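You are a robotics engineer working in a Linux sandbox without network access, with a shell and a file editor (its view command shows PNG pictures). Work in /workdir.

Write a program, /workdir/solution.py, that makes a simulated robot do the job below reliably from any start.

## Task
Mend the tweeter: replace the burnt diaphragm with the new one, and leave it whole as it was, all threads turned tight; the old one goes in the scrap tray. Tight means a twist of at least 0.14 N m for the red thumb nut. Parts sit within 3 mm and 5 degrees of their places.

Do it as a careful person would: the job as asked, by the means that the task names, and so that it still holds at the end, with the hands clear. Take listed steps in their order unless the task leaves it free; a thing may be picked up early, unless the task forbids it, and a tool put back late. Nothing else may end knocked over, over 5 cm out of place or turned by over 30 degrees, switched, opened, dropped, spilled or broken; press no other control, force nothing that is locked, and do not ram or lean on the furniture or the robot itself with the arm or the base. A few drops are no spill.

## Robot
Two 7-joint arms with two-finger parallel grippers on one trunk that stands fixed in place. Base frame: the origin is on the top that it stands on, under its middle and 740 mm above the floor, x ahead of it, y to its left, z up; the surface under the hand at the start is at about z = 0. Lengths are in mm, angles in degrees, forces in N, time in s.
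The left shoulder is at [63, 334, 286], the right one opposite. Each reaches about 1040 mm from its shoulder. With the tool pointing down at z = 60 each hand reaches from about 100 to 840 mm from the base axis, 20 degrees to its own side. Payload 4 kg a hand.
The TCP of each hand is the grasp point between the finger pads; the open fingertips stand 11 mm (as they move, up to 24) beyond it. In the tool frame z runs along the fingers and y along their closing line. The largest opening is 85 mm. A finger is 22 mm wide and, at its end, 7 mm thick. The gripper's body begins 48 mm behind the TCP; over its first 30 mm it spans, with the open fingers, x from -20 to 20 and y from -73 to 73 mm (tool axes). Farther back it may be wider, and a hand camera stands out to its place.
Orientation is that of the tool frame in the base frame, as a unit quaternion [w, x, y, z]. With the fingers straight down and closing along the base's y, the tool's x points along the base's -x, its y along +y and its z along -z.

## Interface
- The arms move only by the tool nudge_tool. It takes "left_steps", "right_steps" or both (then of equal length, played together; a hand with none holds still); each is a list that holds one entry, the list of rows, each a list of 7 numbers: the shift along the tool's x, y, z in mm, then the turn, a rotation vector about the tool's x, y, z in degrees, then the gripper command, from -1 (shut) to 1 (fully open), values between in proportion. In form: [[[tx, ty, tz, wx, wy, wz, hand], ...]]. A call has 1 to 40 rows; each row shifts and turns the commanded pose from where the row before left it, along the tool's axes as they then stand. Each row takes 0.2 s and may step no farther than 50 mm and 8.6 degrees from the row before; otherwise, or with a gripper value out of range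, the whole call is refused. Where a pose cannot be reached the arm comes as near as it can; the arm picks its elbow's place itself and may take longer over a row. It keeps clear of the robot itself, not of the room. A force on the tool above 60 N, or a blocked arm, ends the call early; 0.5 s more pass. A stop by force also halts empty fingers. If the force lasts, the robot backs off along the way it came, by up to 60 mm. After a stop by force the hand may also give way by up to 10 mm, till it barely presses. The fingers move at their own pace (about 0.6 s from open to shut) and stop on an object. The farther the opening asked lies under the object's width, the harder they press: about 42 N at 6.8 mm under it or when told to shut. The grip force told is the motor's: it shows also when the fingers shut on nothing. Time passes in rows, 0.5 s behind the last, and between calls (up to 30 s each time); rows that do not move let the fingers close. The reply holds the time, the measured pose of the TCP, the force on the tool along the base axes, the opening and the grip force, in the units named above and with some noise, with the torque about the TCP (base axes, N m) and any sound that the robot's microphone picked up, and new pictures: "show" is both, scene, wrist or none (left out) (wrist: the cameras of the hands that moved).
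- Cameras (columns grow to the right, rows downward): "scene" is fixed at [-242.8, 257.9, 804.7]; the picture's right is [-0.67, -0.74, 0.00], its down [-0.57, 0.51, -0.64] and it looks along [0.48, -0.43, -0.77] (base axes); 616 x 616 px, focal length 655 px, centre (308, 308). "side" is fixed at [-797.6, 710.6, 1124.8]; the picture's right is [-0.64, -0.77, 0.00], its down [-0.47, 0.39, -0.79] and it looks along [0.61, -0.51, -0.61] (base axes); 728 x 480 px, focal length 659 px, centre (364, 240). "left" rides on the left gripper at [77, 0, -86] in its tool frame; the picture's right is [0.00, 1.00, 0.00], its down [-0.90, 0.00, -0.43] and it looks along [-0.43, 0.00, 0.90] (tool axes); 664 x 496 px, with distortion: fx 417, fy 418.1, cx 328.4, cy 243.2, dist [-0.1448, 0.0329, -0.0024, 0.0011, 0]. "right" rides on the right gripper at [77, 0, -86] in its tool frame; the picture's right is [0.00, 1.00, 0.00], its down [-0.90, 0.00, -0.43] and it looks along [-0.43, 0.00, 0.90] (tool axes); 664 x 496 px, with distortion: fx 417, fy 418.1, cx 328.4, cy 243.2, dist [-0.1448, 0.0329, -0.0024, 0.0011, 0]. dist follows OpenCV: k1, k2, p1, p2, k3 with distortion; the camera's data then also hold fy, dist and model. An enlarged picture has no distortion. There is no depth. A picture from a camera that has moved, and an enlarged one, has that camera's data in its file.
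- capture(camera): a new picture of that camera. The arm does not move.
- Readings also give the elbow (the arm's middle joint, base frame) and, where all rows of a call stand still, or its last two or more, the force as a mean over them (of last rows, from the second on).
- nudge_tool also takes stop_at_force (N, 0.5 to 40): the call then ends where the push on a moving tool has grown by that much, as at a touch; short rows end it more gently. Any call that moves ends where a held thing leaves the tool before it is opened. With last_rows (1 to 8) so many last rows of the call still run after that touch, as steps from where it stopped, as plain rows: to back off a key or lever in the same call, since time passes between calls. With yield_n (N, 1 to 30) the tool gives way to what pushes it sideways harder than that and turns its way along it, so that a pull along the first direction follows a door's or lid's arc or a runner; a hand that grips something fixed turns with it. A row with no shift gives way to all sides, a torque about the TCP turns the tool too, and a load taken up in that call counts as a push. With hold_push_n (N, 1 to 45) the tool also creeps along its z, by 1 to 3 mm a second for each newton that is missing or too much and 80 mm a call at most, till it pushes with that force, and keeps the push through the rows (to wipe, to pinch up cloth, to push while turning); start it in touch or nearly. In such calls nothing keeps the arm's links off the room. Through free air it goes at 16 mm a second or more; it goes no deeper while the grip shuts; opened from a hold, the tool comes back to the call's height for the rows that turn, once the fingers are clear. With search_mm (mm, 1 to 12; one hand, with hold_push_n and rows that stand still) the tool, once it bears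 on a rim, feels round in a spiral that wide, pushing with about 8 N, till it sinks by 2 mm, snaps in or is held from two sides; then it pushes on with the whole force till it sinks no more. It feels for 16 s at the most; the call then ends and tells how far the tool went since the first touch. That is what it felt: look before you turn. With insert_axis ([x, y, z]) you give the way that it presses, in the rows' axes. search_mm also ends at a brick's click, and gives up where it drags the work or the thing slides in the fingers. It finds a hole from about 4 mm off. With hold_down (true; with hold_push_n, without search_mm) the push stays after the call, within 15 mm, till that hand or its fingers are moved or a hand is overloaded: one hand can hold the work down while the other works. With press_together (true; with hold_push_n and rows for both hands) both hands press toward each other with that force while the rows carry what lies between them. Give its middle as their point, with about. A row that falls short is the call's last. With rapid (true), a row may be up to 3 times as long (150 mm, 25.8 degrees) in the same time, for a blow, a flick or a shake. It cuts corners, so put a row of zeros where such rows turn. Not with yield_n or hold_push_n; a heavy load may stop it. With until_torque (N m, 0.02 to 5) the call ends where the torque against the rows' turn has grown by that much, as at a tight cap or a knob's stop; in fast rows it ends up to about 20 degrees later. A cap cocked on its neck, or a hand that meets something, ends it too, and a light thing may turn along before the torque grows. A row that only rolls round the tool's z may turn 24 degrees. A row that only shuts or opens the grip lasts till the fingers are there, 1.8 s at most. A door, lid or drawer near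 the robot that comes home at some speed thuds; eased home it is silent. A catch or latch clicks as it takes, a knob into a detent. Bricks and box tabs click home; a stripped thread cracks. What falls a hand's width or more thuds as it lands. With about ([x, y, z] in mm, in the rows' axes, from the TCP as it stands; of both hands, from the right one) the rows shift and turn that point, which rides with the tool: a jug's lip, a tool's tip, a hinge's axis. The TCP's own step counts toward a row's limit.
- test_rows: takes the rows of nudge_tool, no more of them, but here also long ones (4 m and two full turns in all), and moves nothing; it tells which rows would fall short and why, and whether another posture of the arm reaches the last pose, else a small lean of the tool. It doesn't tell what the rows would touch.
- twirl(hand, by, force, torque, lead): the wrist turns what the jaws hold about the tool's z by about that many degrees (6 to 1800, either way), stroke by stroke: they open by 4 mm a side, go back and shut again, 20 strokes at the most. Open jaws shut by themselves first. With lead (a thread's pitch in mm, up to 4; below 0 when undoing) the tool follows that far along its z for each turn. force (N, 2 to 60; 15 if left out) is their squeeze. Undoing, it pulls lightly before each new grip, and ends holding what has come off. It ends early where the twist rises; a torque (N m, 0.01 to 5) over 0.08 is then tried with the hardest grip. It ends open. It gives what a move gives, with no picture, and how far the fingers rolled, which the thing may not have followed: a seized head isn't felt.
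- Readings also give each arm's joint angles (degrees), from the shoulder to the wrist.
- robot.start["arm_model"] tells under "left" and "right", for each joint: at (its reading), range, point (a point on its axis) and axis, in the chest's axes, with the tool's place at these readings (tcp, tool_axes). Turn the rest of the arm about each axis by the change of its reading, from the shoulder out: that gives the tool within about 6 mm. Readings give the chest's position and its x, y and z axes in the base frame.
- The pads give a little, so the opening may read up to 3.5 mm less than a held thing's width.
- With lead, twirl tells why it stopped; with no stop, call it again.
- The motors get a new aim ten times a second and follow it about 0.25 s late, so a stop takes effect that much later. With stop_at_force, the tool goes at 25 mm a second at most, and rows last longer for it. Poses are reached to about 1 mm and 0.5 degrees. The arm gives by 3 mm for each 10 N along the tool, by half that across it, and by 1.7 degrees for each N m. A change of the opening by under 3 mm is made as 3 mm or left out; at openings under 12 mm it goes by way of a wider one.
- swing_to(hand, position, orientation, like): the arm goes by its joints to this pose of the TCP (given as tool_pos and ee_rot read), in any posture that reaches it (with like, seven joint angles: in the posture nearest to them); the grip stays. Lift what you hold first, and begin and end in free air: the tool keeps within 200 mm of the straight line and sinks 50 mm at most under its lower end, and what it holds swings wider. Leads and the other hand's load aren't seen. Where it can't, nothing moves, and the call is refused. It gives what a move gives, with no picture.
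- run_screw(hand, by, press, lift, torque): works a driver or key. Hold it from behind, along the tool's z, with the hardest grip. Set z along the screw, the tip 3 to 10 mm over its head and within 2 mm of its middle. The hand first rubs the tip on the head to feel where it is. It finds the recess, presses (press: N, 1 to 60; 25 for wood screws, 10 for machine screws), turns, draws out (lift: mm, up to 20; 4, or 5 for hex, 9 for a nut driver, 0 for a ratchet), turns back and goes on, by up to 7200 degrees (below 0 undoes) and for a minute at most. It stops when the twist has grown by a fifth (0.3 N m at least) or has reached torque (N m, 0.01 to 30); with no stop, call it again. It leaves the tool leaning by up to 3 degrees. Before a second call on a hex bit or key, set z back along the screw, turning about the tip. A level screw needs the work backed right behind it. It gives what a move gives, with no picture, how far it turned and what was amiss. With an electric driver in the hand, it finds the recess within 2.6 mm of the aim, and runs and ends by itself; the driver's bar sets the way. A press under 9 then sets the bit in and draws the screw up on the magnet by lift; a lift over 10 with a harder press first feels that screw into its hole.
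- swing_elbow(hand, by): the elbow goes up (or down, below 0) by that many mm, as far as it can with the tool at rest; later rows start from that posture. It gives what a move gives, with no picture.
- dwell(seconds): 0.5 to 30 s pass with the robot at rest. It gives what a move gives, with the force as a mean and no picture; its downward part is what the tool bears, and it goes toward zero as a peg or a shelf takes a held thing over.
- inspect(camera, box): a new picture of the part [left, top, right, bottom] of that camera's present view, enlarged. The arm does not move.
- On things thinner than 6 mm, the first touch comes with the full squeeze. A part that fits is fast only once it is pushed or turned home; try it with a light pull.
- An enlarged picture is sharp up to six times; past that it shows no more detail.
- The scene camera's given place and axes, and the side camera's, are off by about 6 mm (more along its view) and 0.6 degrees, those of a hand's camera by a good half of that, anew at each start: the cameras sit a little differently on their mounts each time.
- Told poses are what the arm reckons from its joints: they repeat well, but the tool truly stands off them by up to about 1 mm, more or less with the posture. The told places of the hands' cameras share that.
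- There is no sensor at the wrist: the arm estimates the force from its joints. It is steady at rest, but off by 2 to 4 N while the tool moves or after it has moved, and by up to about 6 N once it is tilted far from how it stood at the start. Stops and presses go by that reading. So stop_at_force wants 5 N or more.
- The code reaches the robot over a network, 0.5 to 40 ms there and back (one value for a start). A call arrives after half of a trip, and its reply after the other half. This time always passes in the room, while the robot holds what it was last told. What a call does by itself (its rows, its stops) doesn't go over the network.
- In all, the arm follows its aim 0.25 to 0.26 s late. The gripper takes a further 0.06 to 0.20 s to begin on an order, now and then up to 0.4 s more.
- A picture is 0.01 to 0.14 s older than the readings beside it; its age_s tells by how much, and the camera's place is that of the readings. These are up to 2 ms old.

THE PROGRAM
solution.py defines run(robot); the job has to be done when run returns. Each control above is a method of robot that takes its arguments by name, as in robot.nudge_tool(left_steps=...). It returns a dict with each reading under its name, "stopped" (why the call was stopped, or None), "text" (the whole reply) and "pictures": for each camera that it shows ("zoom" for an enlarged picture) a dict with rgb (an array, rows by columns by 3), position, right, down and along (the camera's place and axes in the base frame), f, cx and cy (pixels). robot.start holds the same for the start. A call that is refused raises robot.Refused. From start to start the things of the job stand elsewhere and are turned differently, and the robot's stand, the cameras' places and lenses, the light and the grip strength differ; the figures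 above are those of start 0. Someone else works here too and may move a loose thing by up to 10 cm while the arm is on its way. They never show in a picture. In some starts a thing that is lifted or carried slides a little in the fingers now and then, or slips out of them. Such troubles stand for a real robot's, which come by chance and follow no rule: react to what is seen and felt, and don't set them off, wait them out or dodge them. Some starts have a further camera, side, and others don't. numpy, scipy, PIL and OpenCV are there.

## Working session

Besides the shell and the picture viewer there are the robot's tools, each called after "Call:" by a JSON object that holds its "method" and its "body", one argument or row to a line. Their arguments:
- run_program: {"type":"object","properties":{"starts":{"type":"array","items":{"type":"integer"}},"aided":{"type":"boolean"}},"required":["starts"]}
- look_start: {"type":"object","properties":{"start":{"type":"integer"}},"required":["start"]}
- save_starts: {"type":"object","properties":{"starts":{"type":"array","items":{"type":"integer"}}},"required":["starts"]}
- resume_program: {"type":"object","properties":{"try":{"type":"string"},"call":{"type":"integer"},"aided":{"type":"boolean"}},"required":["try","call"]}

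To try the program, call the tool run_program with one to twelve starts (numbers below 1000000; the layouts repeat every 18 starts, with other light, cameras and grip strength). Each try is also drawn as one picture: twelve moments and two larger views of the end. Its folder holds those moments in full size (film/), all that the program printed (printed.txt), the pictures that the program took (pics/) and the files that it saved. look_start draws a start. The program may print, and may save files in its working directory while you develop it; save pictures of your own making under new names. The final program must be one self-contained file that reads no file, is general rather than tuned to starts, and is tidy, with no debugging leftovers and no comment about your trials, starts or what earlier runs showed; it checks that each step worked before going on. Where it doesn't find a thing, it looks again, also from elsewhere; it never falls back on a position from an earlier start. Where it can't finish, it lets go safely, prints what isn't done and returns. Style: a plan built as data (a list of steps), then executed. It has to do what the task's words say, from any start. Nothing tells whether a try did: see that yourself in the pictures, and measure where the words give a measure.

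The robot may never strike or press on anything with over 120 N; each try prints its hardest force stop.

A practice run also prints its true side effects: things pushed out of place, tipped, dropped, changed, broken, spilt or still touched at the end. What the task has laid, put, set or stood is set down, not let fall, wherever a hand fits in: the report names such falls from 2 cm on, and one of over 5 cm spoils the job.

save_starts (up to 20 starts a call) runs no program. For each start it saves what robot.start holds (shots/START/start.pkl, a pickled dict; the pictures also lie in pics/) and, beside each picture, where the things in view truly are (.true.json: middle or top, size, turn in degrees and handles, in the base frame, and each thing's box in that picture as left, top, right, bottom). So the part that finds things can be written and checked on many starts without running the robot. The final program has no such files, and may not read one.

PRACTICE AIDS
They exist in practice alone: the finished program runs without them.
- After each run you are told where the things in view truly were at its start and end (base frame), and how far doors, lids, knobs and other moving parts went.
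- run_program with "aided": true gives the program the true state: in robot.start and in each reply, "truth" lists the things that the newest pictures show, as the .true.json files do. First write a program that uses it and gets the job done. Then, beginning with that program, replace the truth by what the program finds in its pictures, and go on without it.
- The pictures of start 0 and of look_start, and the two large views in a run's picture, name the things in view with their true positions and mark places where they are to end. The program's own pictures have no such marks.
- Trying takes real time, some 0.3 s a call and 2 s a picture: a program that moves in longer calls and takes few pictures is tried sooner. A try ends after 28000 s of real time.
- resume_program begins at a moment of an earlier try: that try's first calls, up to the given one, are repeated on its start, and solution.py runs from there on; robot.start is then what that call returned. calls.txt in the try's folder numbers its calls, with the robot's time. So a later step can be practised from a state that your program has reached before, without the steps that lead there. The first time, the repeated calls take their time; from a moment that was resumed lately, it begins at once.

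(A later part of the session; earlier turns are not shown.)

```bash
                self.tweeter_lost = True
                raise Trouble(f"the {name} doesn't go into its seat")
            self.let_go()
        self.check_seated(part)

    def check_seated(self, part):
        seat, others = self.bench.seat_of(part), self.bench.solids(but=[part])
        views = self.two_views(apply(seat, UP * part.shape.height), part.shape.radius + 8)
        place = sweep(part.shape, seat, views, layered(grid(3, 0.6), UP, np.arange(-1, 7)), others=others)
        place, match = refine(part.shape, place, views, (3, 3, 3, 5, 5, 0 if part.shape.round else 3), others=others)
        seen = match > 0.85 * part.match
        if seen and apart(place, seat) < 2.2 and abs(place[2, 3] - seat[2, 3]) < 1.6 and tilt(place) < 3:
            part.pose, part.seated, part.lost = levelled(place, seat[2, 3]), True, False
            return
        part.pose, part.seated, part.lost = place, False, not seen
        raise Trouble(f"the {part.name} is not down in its seat")

    def start_thread(self, nut):
        """Set the nut on its stud and turn it till the thread holds. Returns the ends of the wrist's stroke."""
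        self.pick_upright(nut)
        arm = self.arm
        top = np.array([*self.bench.seat_of(nut)[:2, 3], NUT_SEAT + THREAD / 360])
        tool = self.tool_over(top, arm.outward(top), 0)
        self.travel(shifted(tool, UP * 30))
        least, most = self.stroke_ends(tool)
        for miss in ((0, 0), (0.9, 0), (-0.9, 0), (0, 0.9), (0, -0.9)):
            tool = self.line_up(nut, arm.outward(top) + most, top[2])
            early = self.land(tool @ pose((*miss, 0)), 2)
            if abs(early) < 3.5:
                stud = upright(*nut.pose[:2, 3])
                start = pose((*arm.aim[:2, 3], tool[2, 3] - 1), arm.aim[:3, :3])
                arm.move(*(stud @ upright(0, 0, -angle / 360, -angle) @ inverse(stud) @ start
                           for angle in np.linspace(0, most - least, math.ceil((most - least) / 7.9) + 1)))
                if not self.pulls_free():
                    arm.held = None
                    nut.seated = True
                    nut.pose = shifted(self.bench.seat_of(nut), UP * (THREAD - (most - least)) / 360)
                    return least, most
            arm.rise(14, step=8)
        self.tweeter_lost = True
        raise Trouble(f"the {nut.name} doesn't catch on its thread")

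    def screw_on(self, name):
        nut = self.parts[name]
        if self.tweeter_lost:
            self.find_tweeter_again()
        if nut.seated:
            least, most = self.stroke_ends(self.reach_for(nut))
        else:
            least, most = self.start_thread(nut)
        arm = self.arm
        arm.set_jaws(nut.width + 8)
        tool, _ = self.grasps(nut)[0]
        arm.move(pose(tool[:3, 3], tool_axes(azimuth_of(arm.aim))))
        while nut.pose[2, 3] > NUT_SEAT + 0.25:
            angle = min(most - least, 360 * (nut.pose[2, 3] - NUT_SEAT - 0.2))
            self.regrip(nut, max(least + angle, min(most, angle + 60)))
            arm.roll(angle, -angle / 360)
            nut.pose = shifted(nut.pose, -UP * angle / 360)
        stops = 0
        for _ in range(5):
            reply = arm.twirl(by=400, force=20, torque=TIGHT, lead=1)
            stops = stops + 1 if "torque asked for" in reply["text"] else 0
            if stops == 2:
                break
            arm.move(shifted(arm.aim, UP * max(0.0, tool[2, 3] - THREAD / 360 - arm.aim[2, 3])))
        else:
            raise Trouble(f"the {name} doesn't come tight")
        arm.opening = nut.width + 12
        arm.rise(HOVER, step=15)
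        try:
            self.check_seated(nut)
        finally:
            nut.seated, nut.lost = True, False

    def check_scrap(self, name):
        part = self.parts[name]
        self.find_tray(self.bench.tray[:3, 3])
        if not any(self.bench.tray_edge()[cell_of(place[:3, 3])] < -20 for _, place in spot_part(self.arm.look(), part.shape, 4)):
            part.lost = True
            self.scrap(name)

    def draw_back(self):
        self.overview(self.bench.tweeter[:3, 3])


Step = namedtuple("Step", "title action arguments")

PLAN = [
    Step("find the tweeter", Repair.find_tweeter, ()),
    Step("find the scrap tray and the new diaphragm", Repair.find_the_rest, ()),
    Step("take off the first nut", Repair.unscrew, ("first nut",)),
    Step("take off the second nut", Repair.unscrew, ("second nut",)),
    Step("take off the cover", Repair.take_off, ("cover",)),
    Step("take off the clamp ring", Repair.take_off, ("clamp ring",)),
    Step("put the burnt diaphragm in the scrap tray", Repair.scrap, ("burnt diaphragm",)),
    Step("seat the new diaphragm", Repair.put_on, ("new diaphragm",)),
    Step("put the clamp ring back", Repair.put_on, ("clamp ring",)),
    Step("put the cover back", Repair.put_on, ("cover",)),
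    Step("screw the first nut tight", Repair.screw_on, ("first nut",)),
    Step("screw the second nut tight", Repair.screw_on, ("second nut",)),
    Step("see that the burnt diaphragm is still in the tray", Repair.check_scrap, ("burnt diaphragm",)),
    Step("draw the hand back", Repair.draw_back, ()),
]
ATTEMPTS = 6


def carry_out(repair, step):
    for _ in range(ATTEMPTS):
        try:
            step.action(repair, *step.arguments)
            return True
        except Trouble as trouble:
            print(f"  {trouble}")
            repair.recover()
    return False


def run(robot):
    repair = Repair(robot)
    for number, step in enumerate(PLAN):
        print(f"{number + 1}. {step.title}")
        if not carry_out(repair, step):
            print("Not done: " + "; ".join(left.title for left in PLAN[number:]) + ".")
            return
    print("The tweeter is mended.")
E
cat > src/z_dev.py <<'E'


# ================================================================ DEV ONLY
import time as _time, traceback as _tb, sys as _sys, builtins as _b
np.set_printoptions(precision=1, suppress=True, linewidth=220)
_LOG = open("log.txt", "w", buffering=1)
_S = {"t": 0.0, "truth": {}, "n": 0, "brief": [], "pic": 0}
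def _log(*a): _b.print("%6.1f #%d" % (_S["t"], _S["n"]), *a, file=_LOG)
def print(*a):
    _log("**", *a); _S["brief"].append("%.0f " % _S["t"] + " ".join(map(str, a)))
def _p(m): return "None" if m is None else "%s yaw %.1f tilt %.1f" % (m[:3, 3].round(2).tolist(), yaw_of(m), tilt(m))
def _true(*names):
    for k, v in _S["truth"].items():
        if any(n in k for n in names):
            for t in v: _log("      TRUE", k, t.get("centre", t.get("top")), t.get("yaw"), t.get("tilt"), t.get("foot_top_z"))
class _Spy:
    def __init__(s, robot): s.r = robot; s.start = robot.start; s.Refused = robot.Refused
    def __getattr__(s, name):
        def f(**k):
            _S["n"] += 1
            o = getattr(s.r, name)(**k)
            _S["t"] = o.get("time", _S["t"])
            d = {}
            for t in o.get("truth") or (): d.setdefault(t["name"], []).append(t)
            _S["truth"].update(d)
            h = k.get("hand") or ("left" if "left_steps" in k else "right" if "right_steps" in k else None)
            x = [l[:150] for l in o["text"].split("\n") if not l.startswith(("left_", "right_", "chest", "time", "stops so")) and "allow a turn" not in l and "row's line" not in l]
            if h and name != "test_rows":
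                q = o[h + "_joint angles"]; rows = k.get(h + "_steps", [[]])[0]
                _log("   ", name[:5], h[0], len(rows), o[h + "_tool_pos"], "F", o[h + "_wrist_force"], "g", o[h + "_finger_gap"], o[h + "_grip_force"], "q", [round(a) for a in q], "TOUCH" if "row's line" in (o["stopped"] or "") else "", x or "")
            elif name == "test_rows" and "short" in o["text"]: _log("    test", o["text"][:160])
            elif o.get("pictures"): _log("    pic", name, k)
            return o
        return f
def _wrap(owner, name, before=None, after=None):
    g = globals(); f = g[name] if owner is None else getattr(owner, name)
    def w(*a, **k):
        t = _time.process_time()
        if before: before(*a, **k)
        r = f(*a, **k)
        if after: after(r, *a, **k)
        return r
    if owner is None: g[name] = w
    else: setattr(owner, name, w)
_NAMES = {id(v): k for k, v in globals().items() if isinstance(v, Shape)}
_depth = [0]
def _ref(r, shape, *a, **k):
    if not _depth[0]: _log("  refine", _NAMES.get(id(shape), "mate"), _p(r[0]), "match %.2f" % r[1])
_wrap(None, "refine", after=_ref)
def _fl0(*a, **k): _depth[0] = 1
def _fl1(r, shape, middle, *a): _depth[0] = 0; _log("  lying", _NAMES.get(id(shape)), "from", middle, _p(r[0]), "match %.2f" % r[1])
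_wrap(None, "fit_lying", _fl0, _fl1)
_wrap(None, "calibrate", after=lambda r, s: _log("  calib", r[0].round(2).tolist(), _p(r[1]), "miss %.1f" % r[2]))
for _n in ("spot_tweeter", "spot_tray", "spot_magnet", "spot_part"):
    _wrap(None, _n, after=lambda r, *a, _n=_n: _log("  " + _n, [("%.2f" % s, p[:3, 3].round().tolist(), round(yaw_of(p))) for s, p in r]))
_KEY = {"first nut": "nut", "second nut": "nut", "cover": "cover", "clamp ring": "ring", "burnt diaphragm": "burnt", "new diaphragm": "new"}
for _n in ("measure", "examine", "check_seated"):
    _wrap(Repair, _n, lambda s, part, *a, _n=_n, **k: _log(" >" + _n, part.name, _p(part.pose)), lambda r, s, part, *a, **k: _true(_KEY[part.name]))
for _n in ("reach_for", "find", "pick_upright"):
    _wrap(Repair, _n, lambda s, part, *a, _n=_n, **k: _log(" >" + _n, part.name))
_wrap(Repair, "check_grip", lambda s: _log(" >check_grip", _p(s.arm.grip @ pose(axes=DOWN))), lambda r, s: _log("  grip", _p(s.arm.grip @ pose(axes=DOWN)), "lean %.1f" % s.arm.held_lean()))
_wrap(Repair, "line_up", after=lambda r, s, part, *a: (_log("  line_up", r[:3, 3].round(2).tolist(), "az %.1f" % azimuth_of(r)), _true("magnet", _KEY[part.name])))
_wrap(Repair, "land", after=lambda r, *a: print("    land %.2f" % r))
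_wrap(Repair, "lower", after=lambda r, *a, **k: _log("  lower %.2f" % r))
_wrap(Repair, "pulls_free", after=lambda r, s: _log("  pull", r))
_wrap(Repair, "stroke_ends", after=lambda r, *a: _log("  ends", r))
_wrap(Repair, "set_aside", lambda s: _log(" >set_aside"))
_wrap(Repair, "travel", lambda s, g: _log("  travel", g[:3, 3], "twist %.0f lean %.0f" % (s.arm.twist(g), tilt(g @ pose(axes=DOWN)))))
def _map(s, name):
    h = np.maximum(s.bench.heights(), s.bench.robot)
    im = cv2.applyColorMap(np.uint8(np.clip(h, 0, 255)), cv2.COLORMAP_JET); im[(h == 0) & s.bench.bare] = (150, 180, 200); im[(h == 0) & ~s.bench.bare] = (120, 120, 120)
    cv2.imwrite(name, im[::-1, ::-1])
_run = run
def run(robot):
    t0 = _time.time(); keep = []
    _wrap(Repair, "__init__", after=lambda r, s, *a: keep.append(s))
    _wrap(Repair, "set_aside", after=lambda r, s: _map(s, "map.png"))
    try: _run(_Spy(robot))
    except Exception: print(_tb.format_exc()[-900:])
    _b.print("\n".join(l for l in _S["brief"] if not l.split()[1].endswith(".") or l is _S["brief"][-1])[-1500:])
    _b.print("sim %.0f wall %.0f cpu %.0f calls %d" % (_S["t"], _time.time() - t0, _time.process_time(), _S["n"]))
E
cat > w/build <<'E'
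#!/bin/bash
cd /workdir
if [ "$1" = final ]; then cat src/[a-y]_*.py > solution.py; else cat src/[a-z]_*.py $1 > solution.py; fi
python3 -m py_compile solution.py && wc -l solution.py
E
chmod +x w/build; w/build; python3 -m pyflakes solution.py 2>&1 | head
```

```text
1611 solution.py
python3.13: No module named pyflakes
```

```bash
cd /workdir; ls; ls src w runs; wc -l src/*; cat w/build; cat src/a_geom.py src/b_shapes.py
```

```text
__pycache__
pics
runs
shots
solution.py
src
start0
w
runs:
002_start1
003_start1
004_start1
004_start17
004_start3
005_start1
005_start17
006_start0
006_start1
007_start1
008_start1
009_start0
009_start1
009_start17

src:
a_geom.py
b_shapes.py
c_view.py
d_find.py
e_arm.py
f_bench.py
g_job.py
h_steps.py
z_dev.py

w:
a.png
base.py
base2.py
build
dv.py
kin.py
lg
m0.png
m1.png
m2.png
main.py
mont.py
t1.py
t2.py
t3.py
t4.py
t5.py
   88 src/a_geom.py
  110 src/b_shapes.py
  216 src/c_view.py
  108 src/d_find.py
  211 src/e_arm.py
   96 src/f_bench.py
  354 src/g_job.py
  347 src/h_steps.py
   81 src/z_dev.py
 1611 total
#!/bin/bash
cd /workdir
if [ "$1" = final ]; then cat src/[a-y]_*.py > solution.py; else cat src/[a-z]_*.py $1 > solution.py; fi
python3 -m py_compile solution.py && wc -l solution.py
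"""Mend the tweeter: swap its burnt diaphragm for the new one and screw it together again.

Lengths are in mm, angles in degrees. A pose is a 4 x 4 matrix in the base frame; a part's own frame has
its origin in the middle of its underside and z along its axis.
"""
import math
from collections import Counter, namedtuple
from dataclasses import dataclass

import cv2
import numpy as np
from scipy.optimize import least_squares
from scipy.spatial.transform import Rotation


class Trouble(Exception):
    """A step did not work out."""


# ---------------------------------------------------------------- geometry

UP = np.array([0.0, 0.0, 1.0])


def turn(vector):
    return Rotation.from_rotvec(np.asarray(vector, float), degrees=True).as_matrix()


def pose(position=(0, 0, 0), axes=np.eye(3)):
    matrix = np.eye(4)
    matrix[:3, :3], matrix[:3, 3] = axes, position
    return matrix


def upright(x, y, z=0.0, yaw=0.0):
    return pose((x, y, z), turn(UP * yaw))


def shifted(matrix, by):
    return pose(matrix[:3, 3] + by, matrix[:3, :3])


def inverse(matrix):
    return pose(-matrix[:3, :3].T @ matrix[:3, 3], matrix[:3, :3].T)


def apply(matrix, points):
    return np.asarray(points, float) @ matrix[:3, :3].T + matrix[:3, 3]


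def unit(vector):
    return vector / (np.linalg.norm(vector, axis=-1, keepdims=True) + 1e-12)


def wrap(angle, period=360.0):
    return (angle + period / 2) % period - period / 2


def bearing(vector):
    return math.degrees(math.atan2(vector[1], vector[0]))


def heading(angle):
    return np.array([math.cos(math.radians(angle)), math.sin(math.radians(angle)), 0.0])


def apart(a, b):
    """The horizontal distance between two poses."""
    return float(np.linalg.norm(a[:2, 3] - b[:2, 3]))


def tilt_vector(axis):
    """The shortest turn that takes the vertical to the given axis."""
    hinge = np.cross(UP, axis)
    angle = math.degrees(math.atan2(np.linalg.norm(hinge), axis[2]))
    return angle * (unit(hinge) if np.linalg.norm(hinge) > 1e-9 else heading(0))


def tilt(matrix):
    return float(np.linalg.norm(tilt_vector(matrix[:3, 2])))


def yaw_of(matrix):
    return bearing(turn(-tilt_vector(matrix[:3, 2])) @ matrix[:3, 0])


def levelled(matrix, z):
    return upright(*matrix[:2, 3], z, yaw_of(matrix))


# ---------------------------------------------------------------- the parts

STUD_RADIUS = 49.0
STUD_TIP = 86.0
PLATE = 56.0


class Shape:
    """A solid made of columns; each is its x offset and its layers (bottom, top, inner radius, outer radius)."""

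    def __init__(self, colour, *columns):
        self.colour, self.columns = colour, columns
        self.layers = np.array([(x, *layer) for x, layers in columns for layer in layers], float)
        self.height = self.layers[:, 2].max()
        self.radius = (abs(self.layers[:, 0]) + self.layers[:, 4]).max()
        self.round = not self.layers[:, 0].any()
        corners = Counter((x, z, r) for x, z0, z1, r0, r1 in self.layers for z in (z0, z1) for r in (r0, r1) if r)
        points, tangents = [], []
        for x, z, r in (corner for corner, count in corners.items() if count % 2):
            angles = np.linspace(0, 2 * np.pi, int(np.clip(4 * r, 24, 100)), endpoint=False)
            points.append(np.c_[x + r * np.cos(angles), r * np.sin(angles), np.full_like(angles, z)])
            tangents.append(np.c_[-np.sin(angles), np.cos(angles), np.zeros_like(angles)])
        self.rims, self.rim_tangents = np.vstack(points), np.vstack(tangents)

    def columns_at(self, x, z):
        return [(x + dx, [(z + z0, z + z1, *radii) for z0, z1, *radii in layers]) for dx, layers in self.columns]

    def hides(self, points, eye):
        """Which of the points lie behind this solid as seen from the eye; all in its own frame."""
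        rays = eye - points
        rays[abs(rays[:, 2]) < 1e-6, 2] = 1e-6
        hidden = np.zeros(len(points), bool)
        for x, z0, z1, inner, outer in self.layers:
            ends = np.sort((np.array([[z0 + 0.05], [z1 - 0.05]]) - points[:, 2]) / rays[:, 2], axis=0).clip(0, 1)
            start, way = points[:, :2] - (x, 0), rays[:, :2]
            nearest = np.clip(-(start * way).sum(1) / ((way * way).sum(1) + 1e-9), *ends)
            radii = [np.linalg.norm(start + way * at[:, None], axis=1) for at in (nearest, *ends)]
            hidden |= (ends[1] > ends[0]) & (radii[0] < outer - 0.05) & (np.maximum(*radii[1:]) > inner + 0.05)
        return hidden

    def outline(self, eye):
        """Points on the edges that show from the eye, and the edges' directions there."""
        points, tangents = [self.rims], [self.rim_tangents]
        for x, z0, z1, _, outer in self.layers:
            sight = eye[:2] - (x, 0)
            if np.linalg.norm(sight) > outer:
                spread = math.degrees(math.acos(outer / np.linalg.norm(sight)))
                heights = np.arange(z0 + 0.75, z1, 1.5)[:, None] * UP
                for side in (-spread, spread):
                    points.append((x, 0, 0) + outer * heading(bearing(sight) + side) + heights)
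                    tangents.append(np.tile(UP, (len(heights), 1)))
        points, tangents = np.vstack(points), np.vstack(tangents)
        shown = ~self.hides(points, eye)
        return points[shown], tangents[shown]


EAR = [(0, 22, 3.5, 10.5)]
STUD = [(PLATE, STUD_TIP - 2, 0, 3), (STUD_TIP - 2, STUD_TIP, 0, 1.9)]
STUDS = [(STUD_RADIUS, STUD), (-STUD_RADIUS, STUD)]
DIAPHRAGM = (0, [(0, 7, 21, 22), (7, 15, 0, 25), (15, 19, 21, 25)])

NUT = Shape("red", (0, [(0, 3, 3.3, 7), (3, 13, 3.3, 10.7)]))
RING = Shape("yellow", (0, [(0, 5, 25.5, 29), (5, 11, 18, 29)]))
NEW_DIAPHRAGM = Shape("blue", DIAPHRAGM)
OLD_DIAPHRAGM = Shape("dark", DIAPHRAGM)
COVER = Shape("grey", (0, [(0, 22, 0, 40), (22, 37.5, 0, 13)]), (STUD_RADIUS, EAR), (-STUD_RADIUS, EAR))
MAGNET = Shape("any", (0, [(8, 50, 0, 61), (50, 55.5, 24.5, 60)]), *STUDS)
POLE = Shape("any", (0, [(50, 55.5, 24.5, 60)]), (0, [(50, 55.6, 0, 20.6)]))

DIAPHRAGM_SEAT, RING_SEAT, COVER_SEAT, NUT_SEAT = 49.0, 61.0, 56.0, 78.0
NUT_PAIR = Shape("red", *NUT.columns_at(STUD_RADIUS, NUT_SEAT), *NUT.columns_at(-STUD_RADIUS, NUT_SEAT))


@dataclass(eq=False)
class Part:
    name: str
    shape: Shape
    width: float  # across the jaws
    grip_height: float  # of the fingertips over its underside
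    seat: tuple  # x and z in the tweeter's frame
    mate: Shape  # what it goes onto, in the tweeter's frame
    engagement: float  # how far it must rise from its seat to be free
    match: float  # the least share of its edges that a picture of it shows
    seated: bool = True
    lost: bool = False  # its pose is only a hint of where to look
    pose: np.ndarray = None

    @property
    def middle(self):
        return apply(self.pose, UP * self.shape.height / 2)


def make_nut(name, x):
    mate = Shape("any", (x, [(COVER_SEAT, NUT_SEAT, *EAR[0][2:])]), (x, STUD))
    return Part(name, NUT, 22, 4, (x, NUT_SEAT), mate, 8, 0.6)


def make_parts():
    in_place = Shape("blue", *NEW_DIAPHRAGM.columns_at(0, DIAPHRAGM_SEAT))
    clamped = Shape("any", *RING.columns_at(0, RING_SEAT), *STUDS)
    return {part.name: part for part in (
        make_nut("first nut", STUD_RADIUS),
        make_nut("second nut", -STUD_RADIUS),
        Part("cover", COVER, 26, 27, (0, COVER_SEAT), clamped, 30, 0.42),
        Part("clamp ring", RING, 58, 2.2, (0, RING_SEAT), in_place, 7, 0.6),
        Part("burnt diaphragm", OLD_DIAPHRAGM, 50, 9.7, (0, DIAPHRAGM_SEAT), POLE, 11, 0.5),
        Part("new diaphragm", NEW_DIAPHRAGM, 50, 9.7, (0, DIAPHRAGM_SEAT), POLE, 11, 0.55, seated=False),
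    )}
```

```bash
cd /workdir; cat src/c_view.py src/d_find.py
```

```text
# ---------------------------------------------------------------- pictures

class View:
    """A picture with its camera; fix corrects the camera's told place and axes, gains its colours."""

    def __init__(self, picture, fix=np.zeros(6), gains=np.ones(3)):
        self.picture = picture
        told = Rotation.from_matrix(np.array([picture[k] for k in ("right", "down", "along")], float).T).as_matrix()
        self.eye = np.asarray(picture["position"], float) + told @ fix[:3]
        self.axes = told @ turn(fix[3:])
        self.rgb = np.asarray(picture["rgb"], np.float32) / 255 * gains.astype(np.float32)
        self.size = np.array(self.rgb.shape[1::-1])
        self.cache = {}

    def project(self, points):
        picture = self.picture
        local = (np.asarray(points, float) - self.eye) @ self.axes
        depth = np.maximum(local[..., 2], 1e-3)
        x, y = np.clip(local[..., 0] / depth, -1.5, 1.5), np.clip(local[..., 1] / depth, -1.5, 1.5)
        if picture.get("dist") is not None:
            k1, k2, p1, p2, k3 = picture["dist"]
            r2 = x * x + y * y
            radial = 1 + r2 * (k1 + r2 * (k2 + r2 * k3))
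            x, y = (x * radial + 2 * p1 * x * y + p2 * (r2 + 2 * x * x),
                    y * radial + 2 * p2 * x * y + p1 * (r2 + 2 * y * y))
        fy = picture.get("fy") or picture["f"]
        return np.stack([picture["cx"] + picture["f"] * x, picture["cy"] + fy * y], -1) - 0.5

    def inside(self, pixels, margin=0):
        return ((pixels >= margin) & (pixels <= self.size - 1 - margin)).all(-1)

    def scale(self, point):
        """Pixels for each mm at that point."""
        return self.picture["f"] / max((point - self.eye) @ self.axes[:, 2], 1.0)

    def mask(self, colour):
        if colour not in self.cache:
            hue, saturation, value = cv2.split(cv2.cvtColor(cv2.GaussianBlur(self.rgb, (0, 0), 0.7), cv2.COLOR_RGB2HSV))
            middle, spread, palest, fullest, darkest, brightest = COLOURS[colour]
            self.cache[colour] = ((abs(wrap(hue - middle)) <= spread) & (saturation >= palest) & (saturation <= fullest)
                                  & (value >= darkest) & (value <= brightest)).astype(np.float32)
        return self.cache[colour]

    def gradients(self):
        """The picture's slopes along its columns and rows, in Lab colours."""
        if "gradients" not in self.cache:
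            lab = cv2.GaussianBlur(cv2.cvtColor(self.rgb.clip(0, 1), cv2.COLOR_RGB2Lab), (0, 0), 1.0)
            self.cache["gradients"] = [cv2.Scharr(lab, -1, *order, scale=1 / 32) for order in ((1, 0), (0, 1))]
        return self.cache["gradients"]

    def edge_strength(self, pixels, normals, colour):
        """How strong an edge runs through each pixel, across its normal and next to the given colour."""
        if ("near", colour) not in self.cache:
            self.cache["near", colour] = cv2.GaussianBlur(cv2.dilate(self.mask(colour), np.ones((7, 7))), (0, 0), 1.0)
        by_column, by_row = (sample(slope, pixels) for slope in self.gradients())
        across = np.linalg.norm(by_column * normals[..., :1] + by_row * normals[..., 1:], axis=-1)
        along = np.linalg.norm(by_row * normals[..., :1] - by_column * normals[..., 1:], axis=-1)
        return np.maximum(across - along, 0) * sample(self.cache["near", colour], pixels)


# Hue and its spread, least and most saturation, least and most brightness, with the table's colour made WOOD.
WOOD = np.array([0.76, 0.655, 0.53])
COLOURS = {
    "any": (0, 180, 0, 1, 0, 99),
    "table": (32, 9, 0.21, 0.5, 0.42, 99),
    "red": (3, 13, 0.45, 1, 0.12, 99),
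    "yellow": (46, 9, 0.55, 1, 0.25, 99),
    "blue": (216, 18, 0.28, 1, 0.1, 99),
    "slate": (200, 40, 0.03, 0.28, 0.3, 99),
    "grey": (0, 180, 0, 0.15, 0.25, 0.9),
    "dark": (0, 180, 0, 0.6, 0, 0.36),
}


def sample(image, pixels):
    pixels = np.asarray(pixels, np.float32)
    return cv2.remap(image, pixels[..., 0], pixels[..., 1], cv2.INTER_LINEAR, borderValue=0)


# ---------------------------------------------------------------- fitting a shape to its edges

EDGE = 1.2


def shown_edges(shape, place, view, others):
    """The shape's edge points that the view shows past the other (shape, pose) pairs, with their normals."""
    points, tangents = shape.outline(apply(inverse(place), view.eye))
    world = apply(place, points)
    pixels = view.project(world)
    shown = view.inside(pixels, 3)
    for other, other_place in others:
        back = inverse(other_place)
        shown &= ~other.hides(apply(back, world), apply(back, view.eye))
    along = unit(view.project(apply(place, points + 0.1 * tangents)) - pixels)
    return points[shown], np.c_[-along[:, 1], along[:, 0]][shown]


def sweep(shape, place, views, shifts, yaws=(0,), others=()):
    """The pose, among the given shifts and turns about the part's axis, whose edges match the pictures best."""
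    best, best_score = place, -1.0
    for yaw in sorted(yaws, key=abs):
        trial = place @ upright(0, 0, 0, yaw)
        scores = np.zeros(len(shifts))
        for view in views:
            points, normals = shown_edges(shape, trial, view, others)
            if len(points) >= 10:
                pixels = view.project(apply(trial, points)[None] + shifts[:, None])
                strength = view.edge_strength(pixels, normals[None], shape.colour)
                scores += (strength / (strength + 2 * EDGE)).mean(1)
        if scores.max() > best_score + 1e-3:
            best, best_score = shifted(trial, shifts[scores.argmax()]), scores.max()
    return best


def grid(reach, step, u=(1, 0, 0), v=(0, 1, 0)):
    a, b = (k.reshape(-1, 1) for k in np.meshgrid(*[np.arange(-reach, reach + step / 2, step)] * 2))
    return (a * u + b * v)[np.hypot(a, b)[:, 0] <= reach + step / 2]


def layered(shifts, direction, depths):
    return np.vstack([shifts + depth * direction for depth in depths])


def refine(shape, place, views, slack, frame=np.eye(3), others=(), reaches=(1.6, 1.0, 0.6, 0.4)):
    """Pull the shape onto the nearest edges. slack tells how far it may shift along and turn about the frame's axes.

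    Returns the pose and the share of its edges that were found where it puts them.
    """
    slack = np.maximum(slack, 1e-3)
    middle = apply(place, UP * shape.height / 2)

    def moved(change):
        spin = turn(frame @ change[3:])
        return pose(middle + frame @ change[:3] + spin @ (place[:3, 3] - middle), spin @ place[:3, :3])

    change, found = np.zeros(6), []
    for reach in reaches:
        rows, misses, weights, found = [], [], [], []
        for view in views:
            points, normals = shown_edges(shape, moved(change), view, others)
            if len(points) < 10:
                continue
            scale = view.scale(middle)
            pixels = view.project(apply(moved(change), points))
            offsets = np.linspace(-1, 1, 25) * max(1.5 * reach * scale, 2.0)
            strength = view.edge_strength(pixels[:, None] + offsets[:, None] * normals[:, None], normals[:, None],
                                          shape.colour)
            before, here, after = strength[:, :-2], strength[:, 1:-1], strength[:, 2:]
            peaks = np.where((here >= before) & (here > after), here / (here + 2 * EDGE), 0)
            index = np.arange(len(points)), (peaks * np.exp(-(offsets[1:-1] / offsets[-1]) ** 2)).argmax(1)
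            bend = np.minimum(before[index] - 2 * here[index] + after[index], -1e-6)
            offset = offsets[1:-1][index[1]] + (offsets[1] - offsets[0]) * (before[index] - after[index]) / (2 * bend)
            clear = (peaks[index] > 0) & (here[index] > EDGE / 2)
            rows.append(np.array([((view.project(apply(moved(change + step), points)) - pixels) * normals).sum(1)
                                  for step in 0.1 * np.eye(6)]).T / (0.1 * scale))
            misses.append(np.where(clear, offset / scale, 0))
            weights.append(clear * peaks[index])
            found.append(clear & (abs(offset) < max(0.45 * scale, 1.0)))
        if not rows:
            return place, 0.0
        rows, misses, weights = np.vstack(rows), np.concatenate(misses), np.concatenate(weights)
        step = np.zeros(6)
        for _ in range(6):
            robust = weights / (1 + ((misses - rows @ step) / (0.5 * reach)) ** 2) ** 2
            step = np.linalg.solve(rows.T @ (rows * robust[:, None]) + np.diag(slack ** -2.0),
                                   rows.T @ (robust * misses) - change / slack ** 2)
        change = change + step
    return moved(change), float(np.concatenate(found).mean())


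def fit_lying(shape, middle, views, others):
    """The pose of a part near that middle, however it lies: upright, leaning, on its side or upside down."""
    slants = [(0, 1), (15, 6), (32, 8), (90, 12), (148, 8), (165, 6), (180, 1)]
    shifts = layered(grid(4.5, 1.5), UP, np.arange(-6, 6.1, 1.5))
    fits = []
    for slant, count in slants:
        for direction in np.arange(count) * 360 / count:
            axes = turn(heading(direction) * slant)
            place = pose(middle - axes[:, 2] * shape.height / 2, axes)
            if not shape.round:
                place = sweep(shape, place, views, layered(grid(4, 2), UP, (-4, 0, 4)), range(-90, 90, 6), others)
            place = sweep(shape, place, views, shifts, others=others)
            slack = (4, 4, 4, 12, 12, 12)
            fits.append(refine(shape, place, views, slack, others=others, reaches=(2.5, 1.8, 1.2, 0.8, 0.5)))
    return max(fits, key=lambda fit: fit[1])


def blob_middle(shape, near, views):
    """Where near that point the views agree on a patch of the shape's colour and size."""
    points = layered(grid(24, 2) + (*near[:2], 0), UP, np.arange(4, 105, 2))
    scores = np.ones(len(points))
    for view in views:
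        size = 0.6 * shape.layers[shape.layers[:, 0] == 0, 4].max() * view.scale(near) / 4
        small = cv2.resize(view.mask(shape.colour), None, fx=0.25, fy=0.25, interpolation=cv2.INTER_AREA)
        patch = cv2.GaussianBlur(small, (0, 0), 1.3 * size) - cv2.GaussianBlur(small, (0, 0), 2.4 * size)
        scores *= np.maximum(sample(patch, (view.project(points)[:, None] - 1.5) / 4)[:, 0], 0)
    return points[scores.argmax()]


def calibrate(sightings):
    """The fix of a hand camera that makes its sightings (view, pose) of the nut pair agree, and the tweeter's pose."""
    nuts = np.array([(side * STUD_RADIUS, 0, NUT_SEAT + NUT.height) for side in (1, -1)])
    seen = [(apply(place, nuts) - view.eye) @ view.axes for view, place in sightings]
    told = [View(view.picture) for view, _ in sightings]

    def misses(guess):
        fix, world = guess[:6], apply(upright(guess[6], guess[7], 0, guess[8]), nuts)
        errors = [(((world - view.eye) @ view.axes - fix[:3]) @ turn(fix[3:]) - local) / (0.3, 0.3, 0.7)
                  for view, local in zip(told, seen)]
        return np.concatenate([np.ravel(errors), fix / (3, 3, 5, 0.35, 0.35, 0.35)])

    last = sightings[-1][1]
    result = least_squares(misses, [0] * 6 + [*last[:2, 3], yaw_of(last)])
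    return result.x[:6], upright(*result.x[6:8], 0, result.x[8]), float(abs(result.fun[:-6]).max())


# ---------------------------------------------------------------- spotting things by their colours

CELL = 3.0
CELLS = np.stack(np.meshgrid(np.arange(-120, 1000, CELL), np.arange(-800, 800, CELL), indexing="ij"), -1)
TRAY_SIZE = np.array([150.0, 120.0, 30.0])


def cell_of(point):
    index = np.rint((np.asarray(point)[..., :2] - CELLS[0, 0]) / CELL).astype(int).clip(0, np.array(CELLS.shape[:2]) - 1)
    return index[..., 0], index[..., 1]


def within(point, radius):
    return np.linalg.norm(CELLS - point[:2], axis=-1) <= radius


def from_above(view, colour, z):
    """Where the view shows that colour, mapped onto the level z."""
    if ("level", z) not in view.cache:
        view.cache["level", z] = view.project(np.dstack([CELLS, np.full(CELLS.shape[:2], z)])).astype(np.float32)
    return sample(view.mask(colour), view.cache["level", z])


def white_balance(picture):
    """The gains that give the table top, the commonest warm colour ahead of the robot, the colour WOOD."""
    view = View(picture)
    ahead = CELLS[(abs(CELLS[..., 0] - 350) < 300) & (abs(CELLS[..., 1]) < 400)]
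    pixels = view.project(np.c_[ahead, np.zeros(len(ahead))])
    columns, rows = np.rint(pixels[view.inside(pixels)]).astype(int).T
    colours = view.rgb[rows, columns]
    red, green, blue = colours.T
    warm = colours[(red > 0.3) & (green < red) & (blue < green) & (blue < 0.82 * red) & (green > 0.66 * red)]
    if len(warm) < 300:
        return np.ones(3)
    return WOOD / np.median(warm[warm[:, 0] >= np.percentile(warm[:, 0], 30)], axis=0)


def share(image, kernel):
    kernel = np.asarray(kernel, np.float32)
    return cv2.filter2D(image, -1, kernel / kernel.sum(), borderType=cv2.BORDER_CONSTANT)


def offsets_to(reach):
    steps = np.arange(-math.ceil(reach / CELL), math.ceil(reach / CELL) + 1) * CELL
    return np.stack(np.meshgrid(steps, steps, indexing="ij"), -1)


def band(inner, outer, middle=(0, 0)):
    radii = np.linalg.norm(offsets_to(outer + np.linalg.norm(middle)) - middle, axis=-1)
    return (radii >= inner) & (radii <= outer)


def box(size, yaw):
    local = offsets_to(np.hypot(*size[:2]) / 2 + 25) @ turn(UP * yaw)[:2, :2]
    return (abs(local) - size[:2] / 2).max(-1)


def best_places(scores, z, yaws=(0,), count=3, least=0.0):
    """The (score, pose) pairs at the highest peaks of a stack of maps, one map for each yaw."""
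    scores = np.reshape(scores, (len(yaws), *CELLS.shape[:2]))
    top, found = scores.max(0), []
    while len(found) < count and top.max() > least:
        index = np.unravel_index(top.argmax(), top.shape)
        found.append((float(top[index]), upright(*CELLS[index], z, yaws[scores[:, index[0], index[1]].argmax()])))
        top[within(CELLS[index], 20)] = 0
    return found


def surroundings(view, radius):
    """How much of the ground round each place is table, board, tray or metal rather than printed paper."""
    ground = np.maximum(from_above(view, "table", 0), from_above(view, "slate", 0))
    return share(ground, band(radius + 10, radius + 45))


def spot_tweeter(view):
    red = share(from_above(view, "red", 88), band(0, 7))
    body = share(from_above(view, "grey", 78), band(0, 33)) * surroundings(view, 61)
    yaws = np.arange(0, 180, 6)
    scores = []
    for yaw in yaws:
        dx, dy = np.rint(heading(yaw)[:2] * STUD_RADIUS / CELL).astype(int)
        scores.append(body * np.minimum(np.roll(red, (dx, dy), (0, 1)), np.roll(red, (-dx, -dy), (0, 1))))
    return best_places(scores, 0, yaws, least=0.1)


def spot_tray(view):
    evidence = from_above(view, "red", 28) - from_above(view, "table", 28)
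    yaws = np.arange(0, 180, 4)
    edges = [box(TRAY_SIZE, yaw) for yaw in yaws]
    scores = [share(evidence, edge <= 0) - 0.5 * share(evidence, (edge > 0) & (edge < 20)) for edge in edges]
    return best_places(scores, 0, yaws, count=1, least=0.55)


def spot_magnet(view):
    table = from_above(view, "table", 50)
    scores = (1 - share(table, band(0, 55))) * share(np.maximum(table, from_above(view, "slate", 50)), band(66, 85))
    return best_places(scores * (1 - share(from_above(view, "red", 50), band(0, 55))), 0, least=0.35)


def spot_part(view, shape, z):
    """Where a part of that shape may lie, either way up, with its underside at z."""
    outer = shape.layers[shape.layers[:, 0] == 0, 4].max()
    inner = {RING: 21, NEW_DIAPHRAGM: 20}.get(shape, 0)
    colour = from_above(view, shape.colour, z + min(0.85 * shape.height, 22))
    scores = share(cv2.dilate(colour, np.ones((2, 2))), band(inner, outer)) - share(colour, band(outer + 8, outer + 17))
    return best_places(scores * (0.6 + 0.4 * surroundings(view, outer)), z, least=0.25)
```

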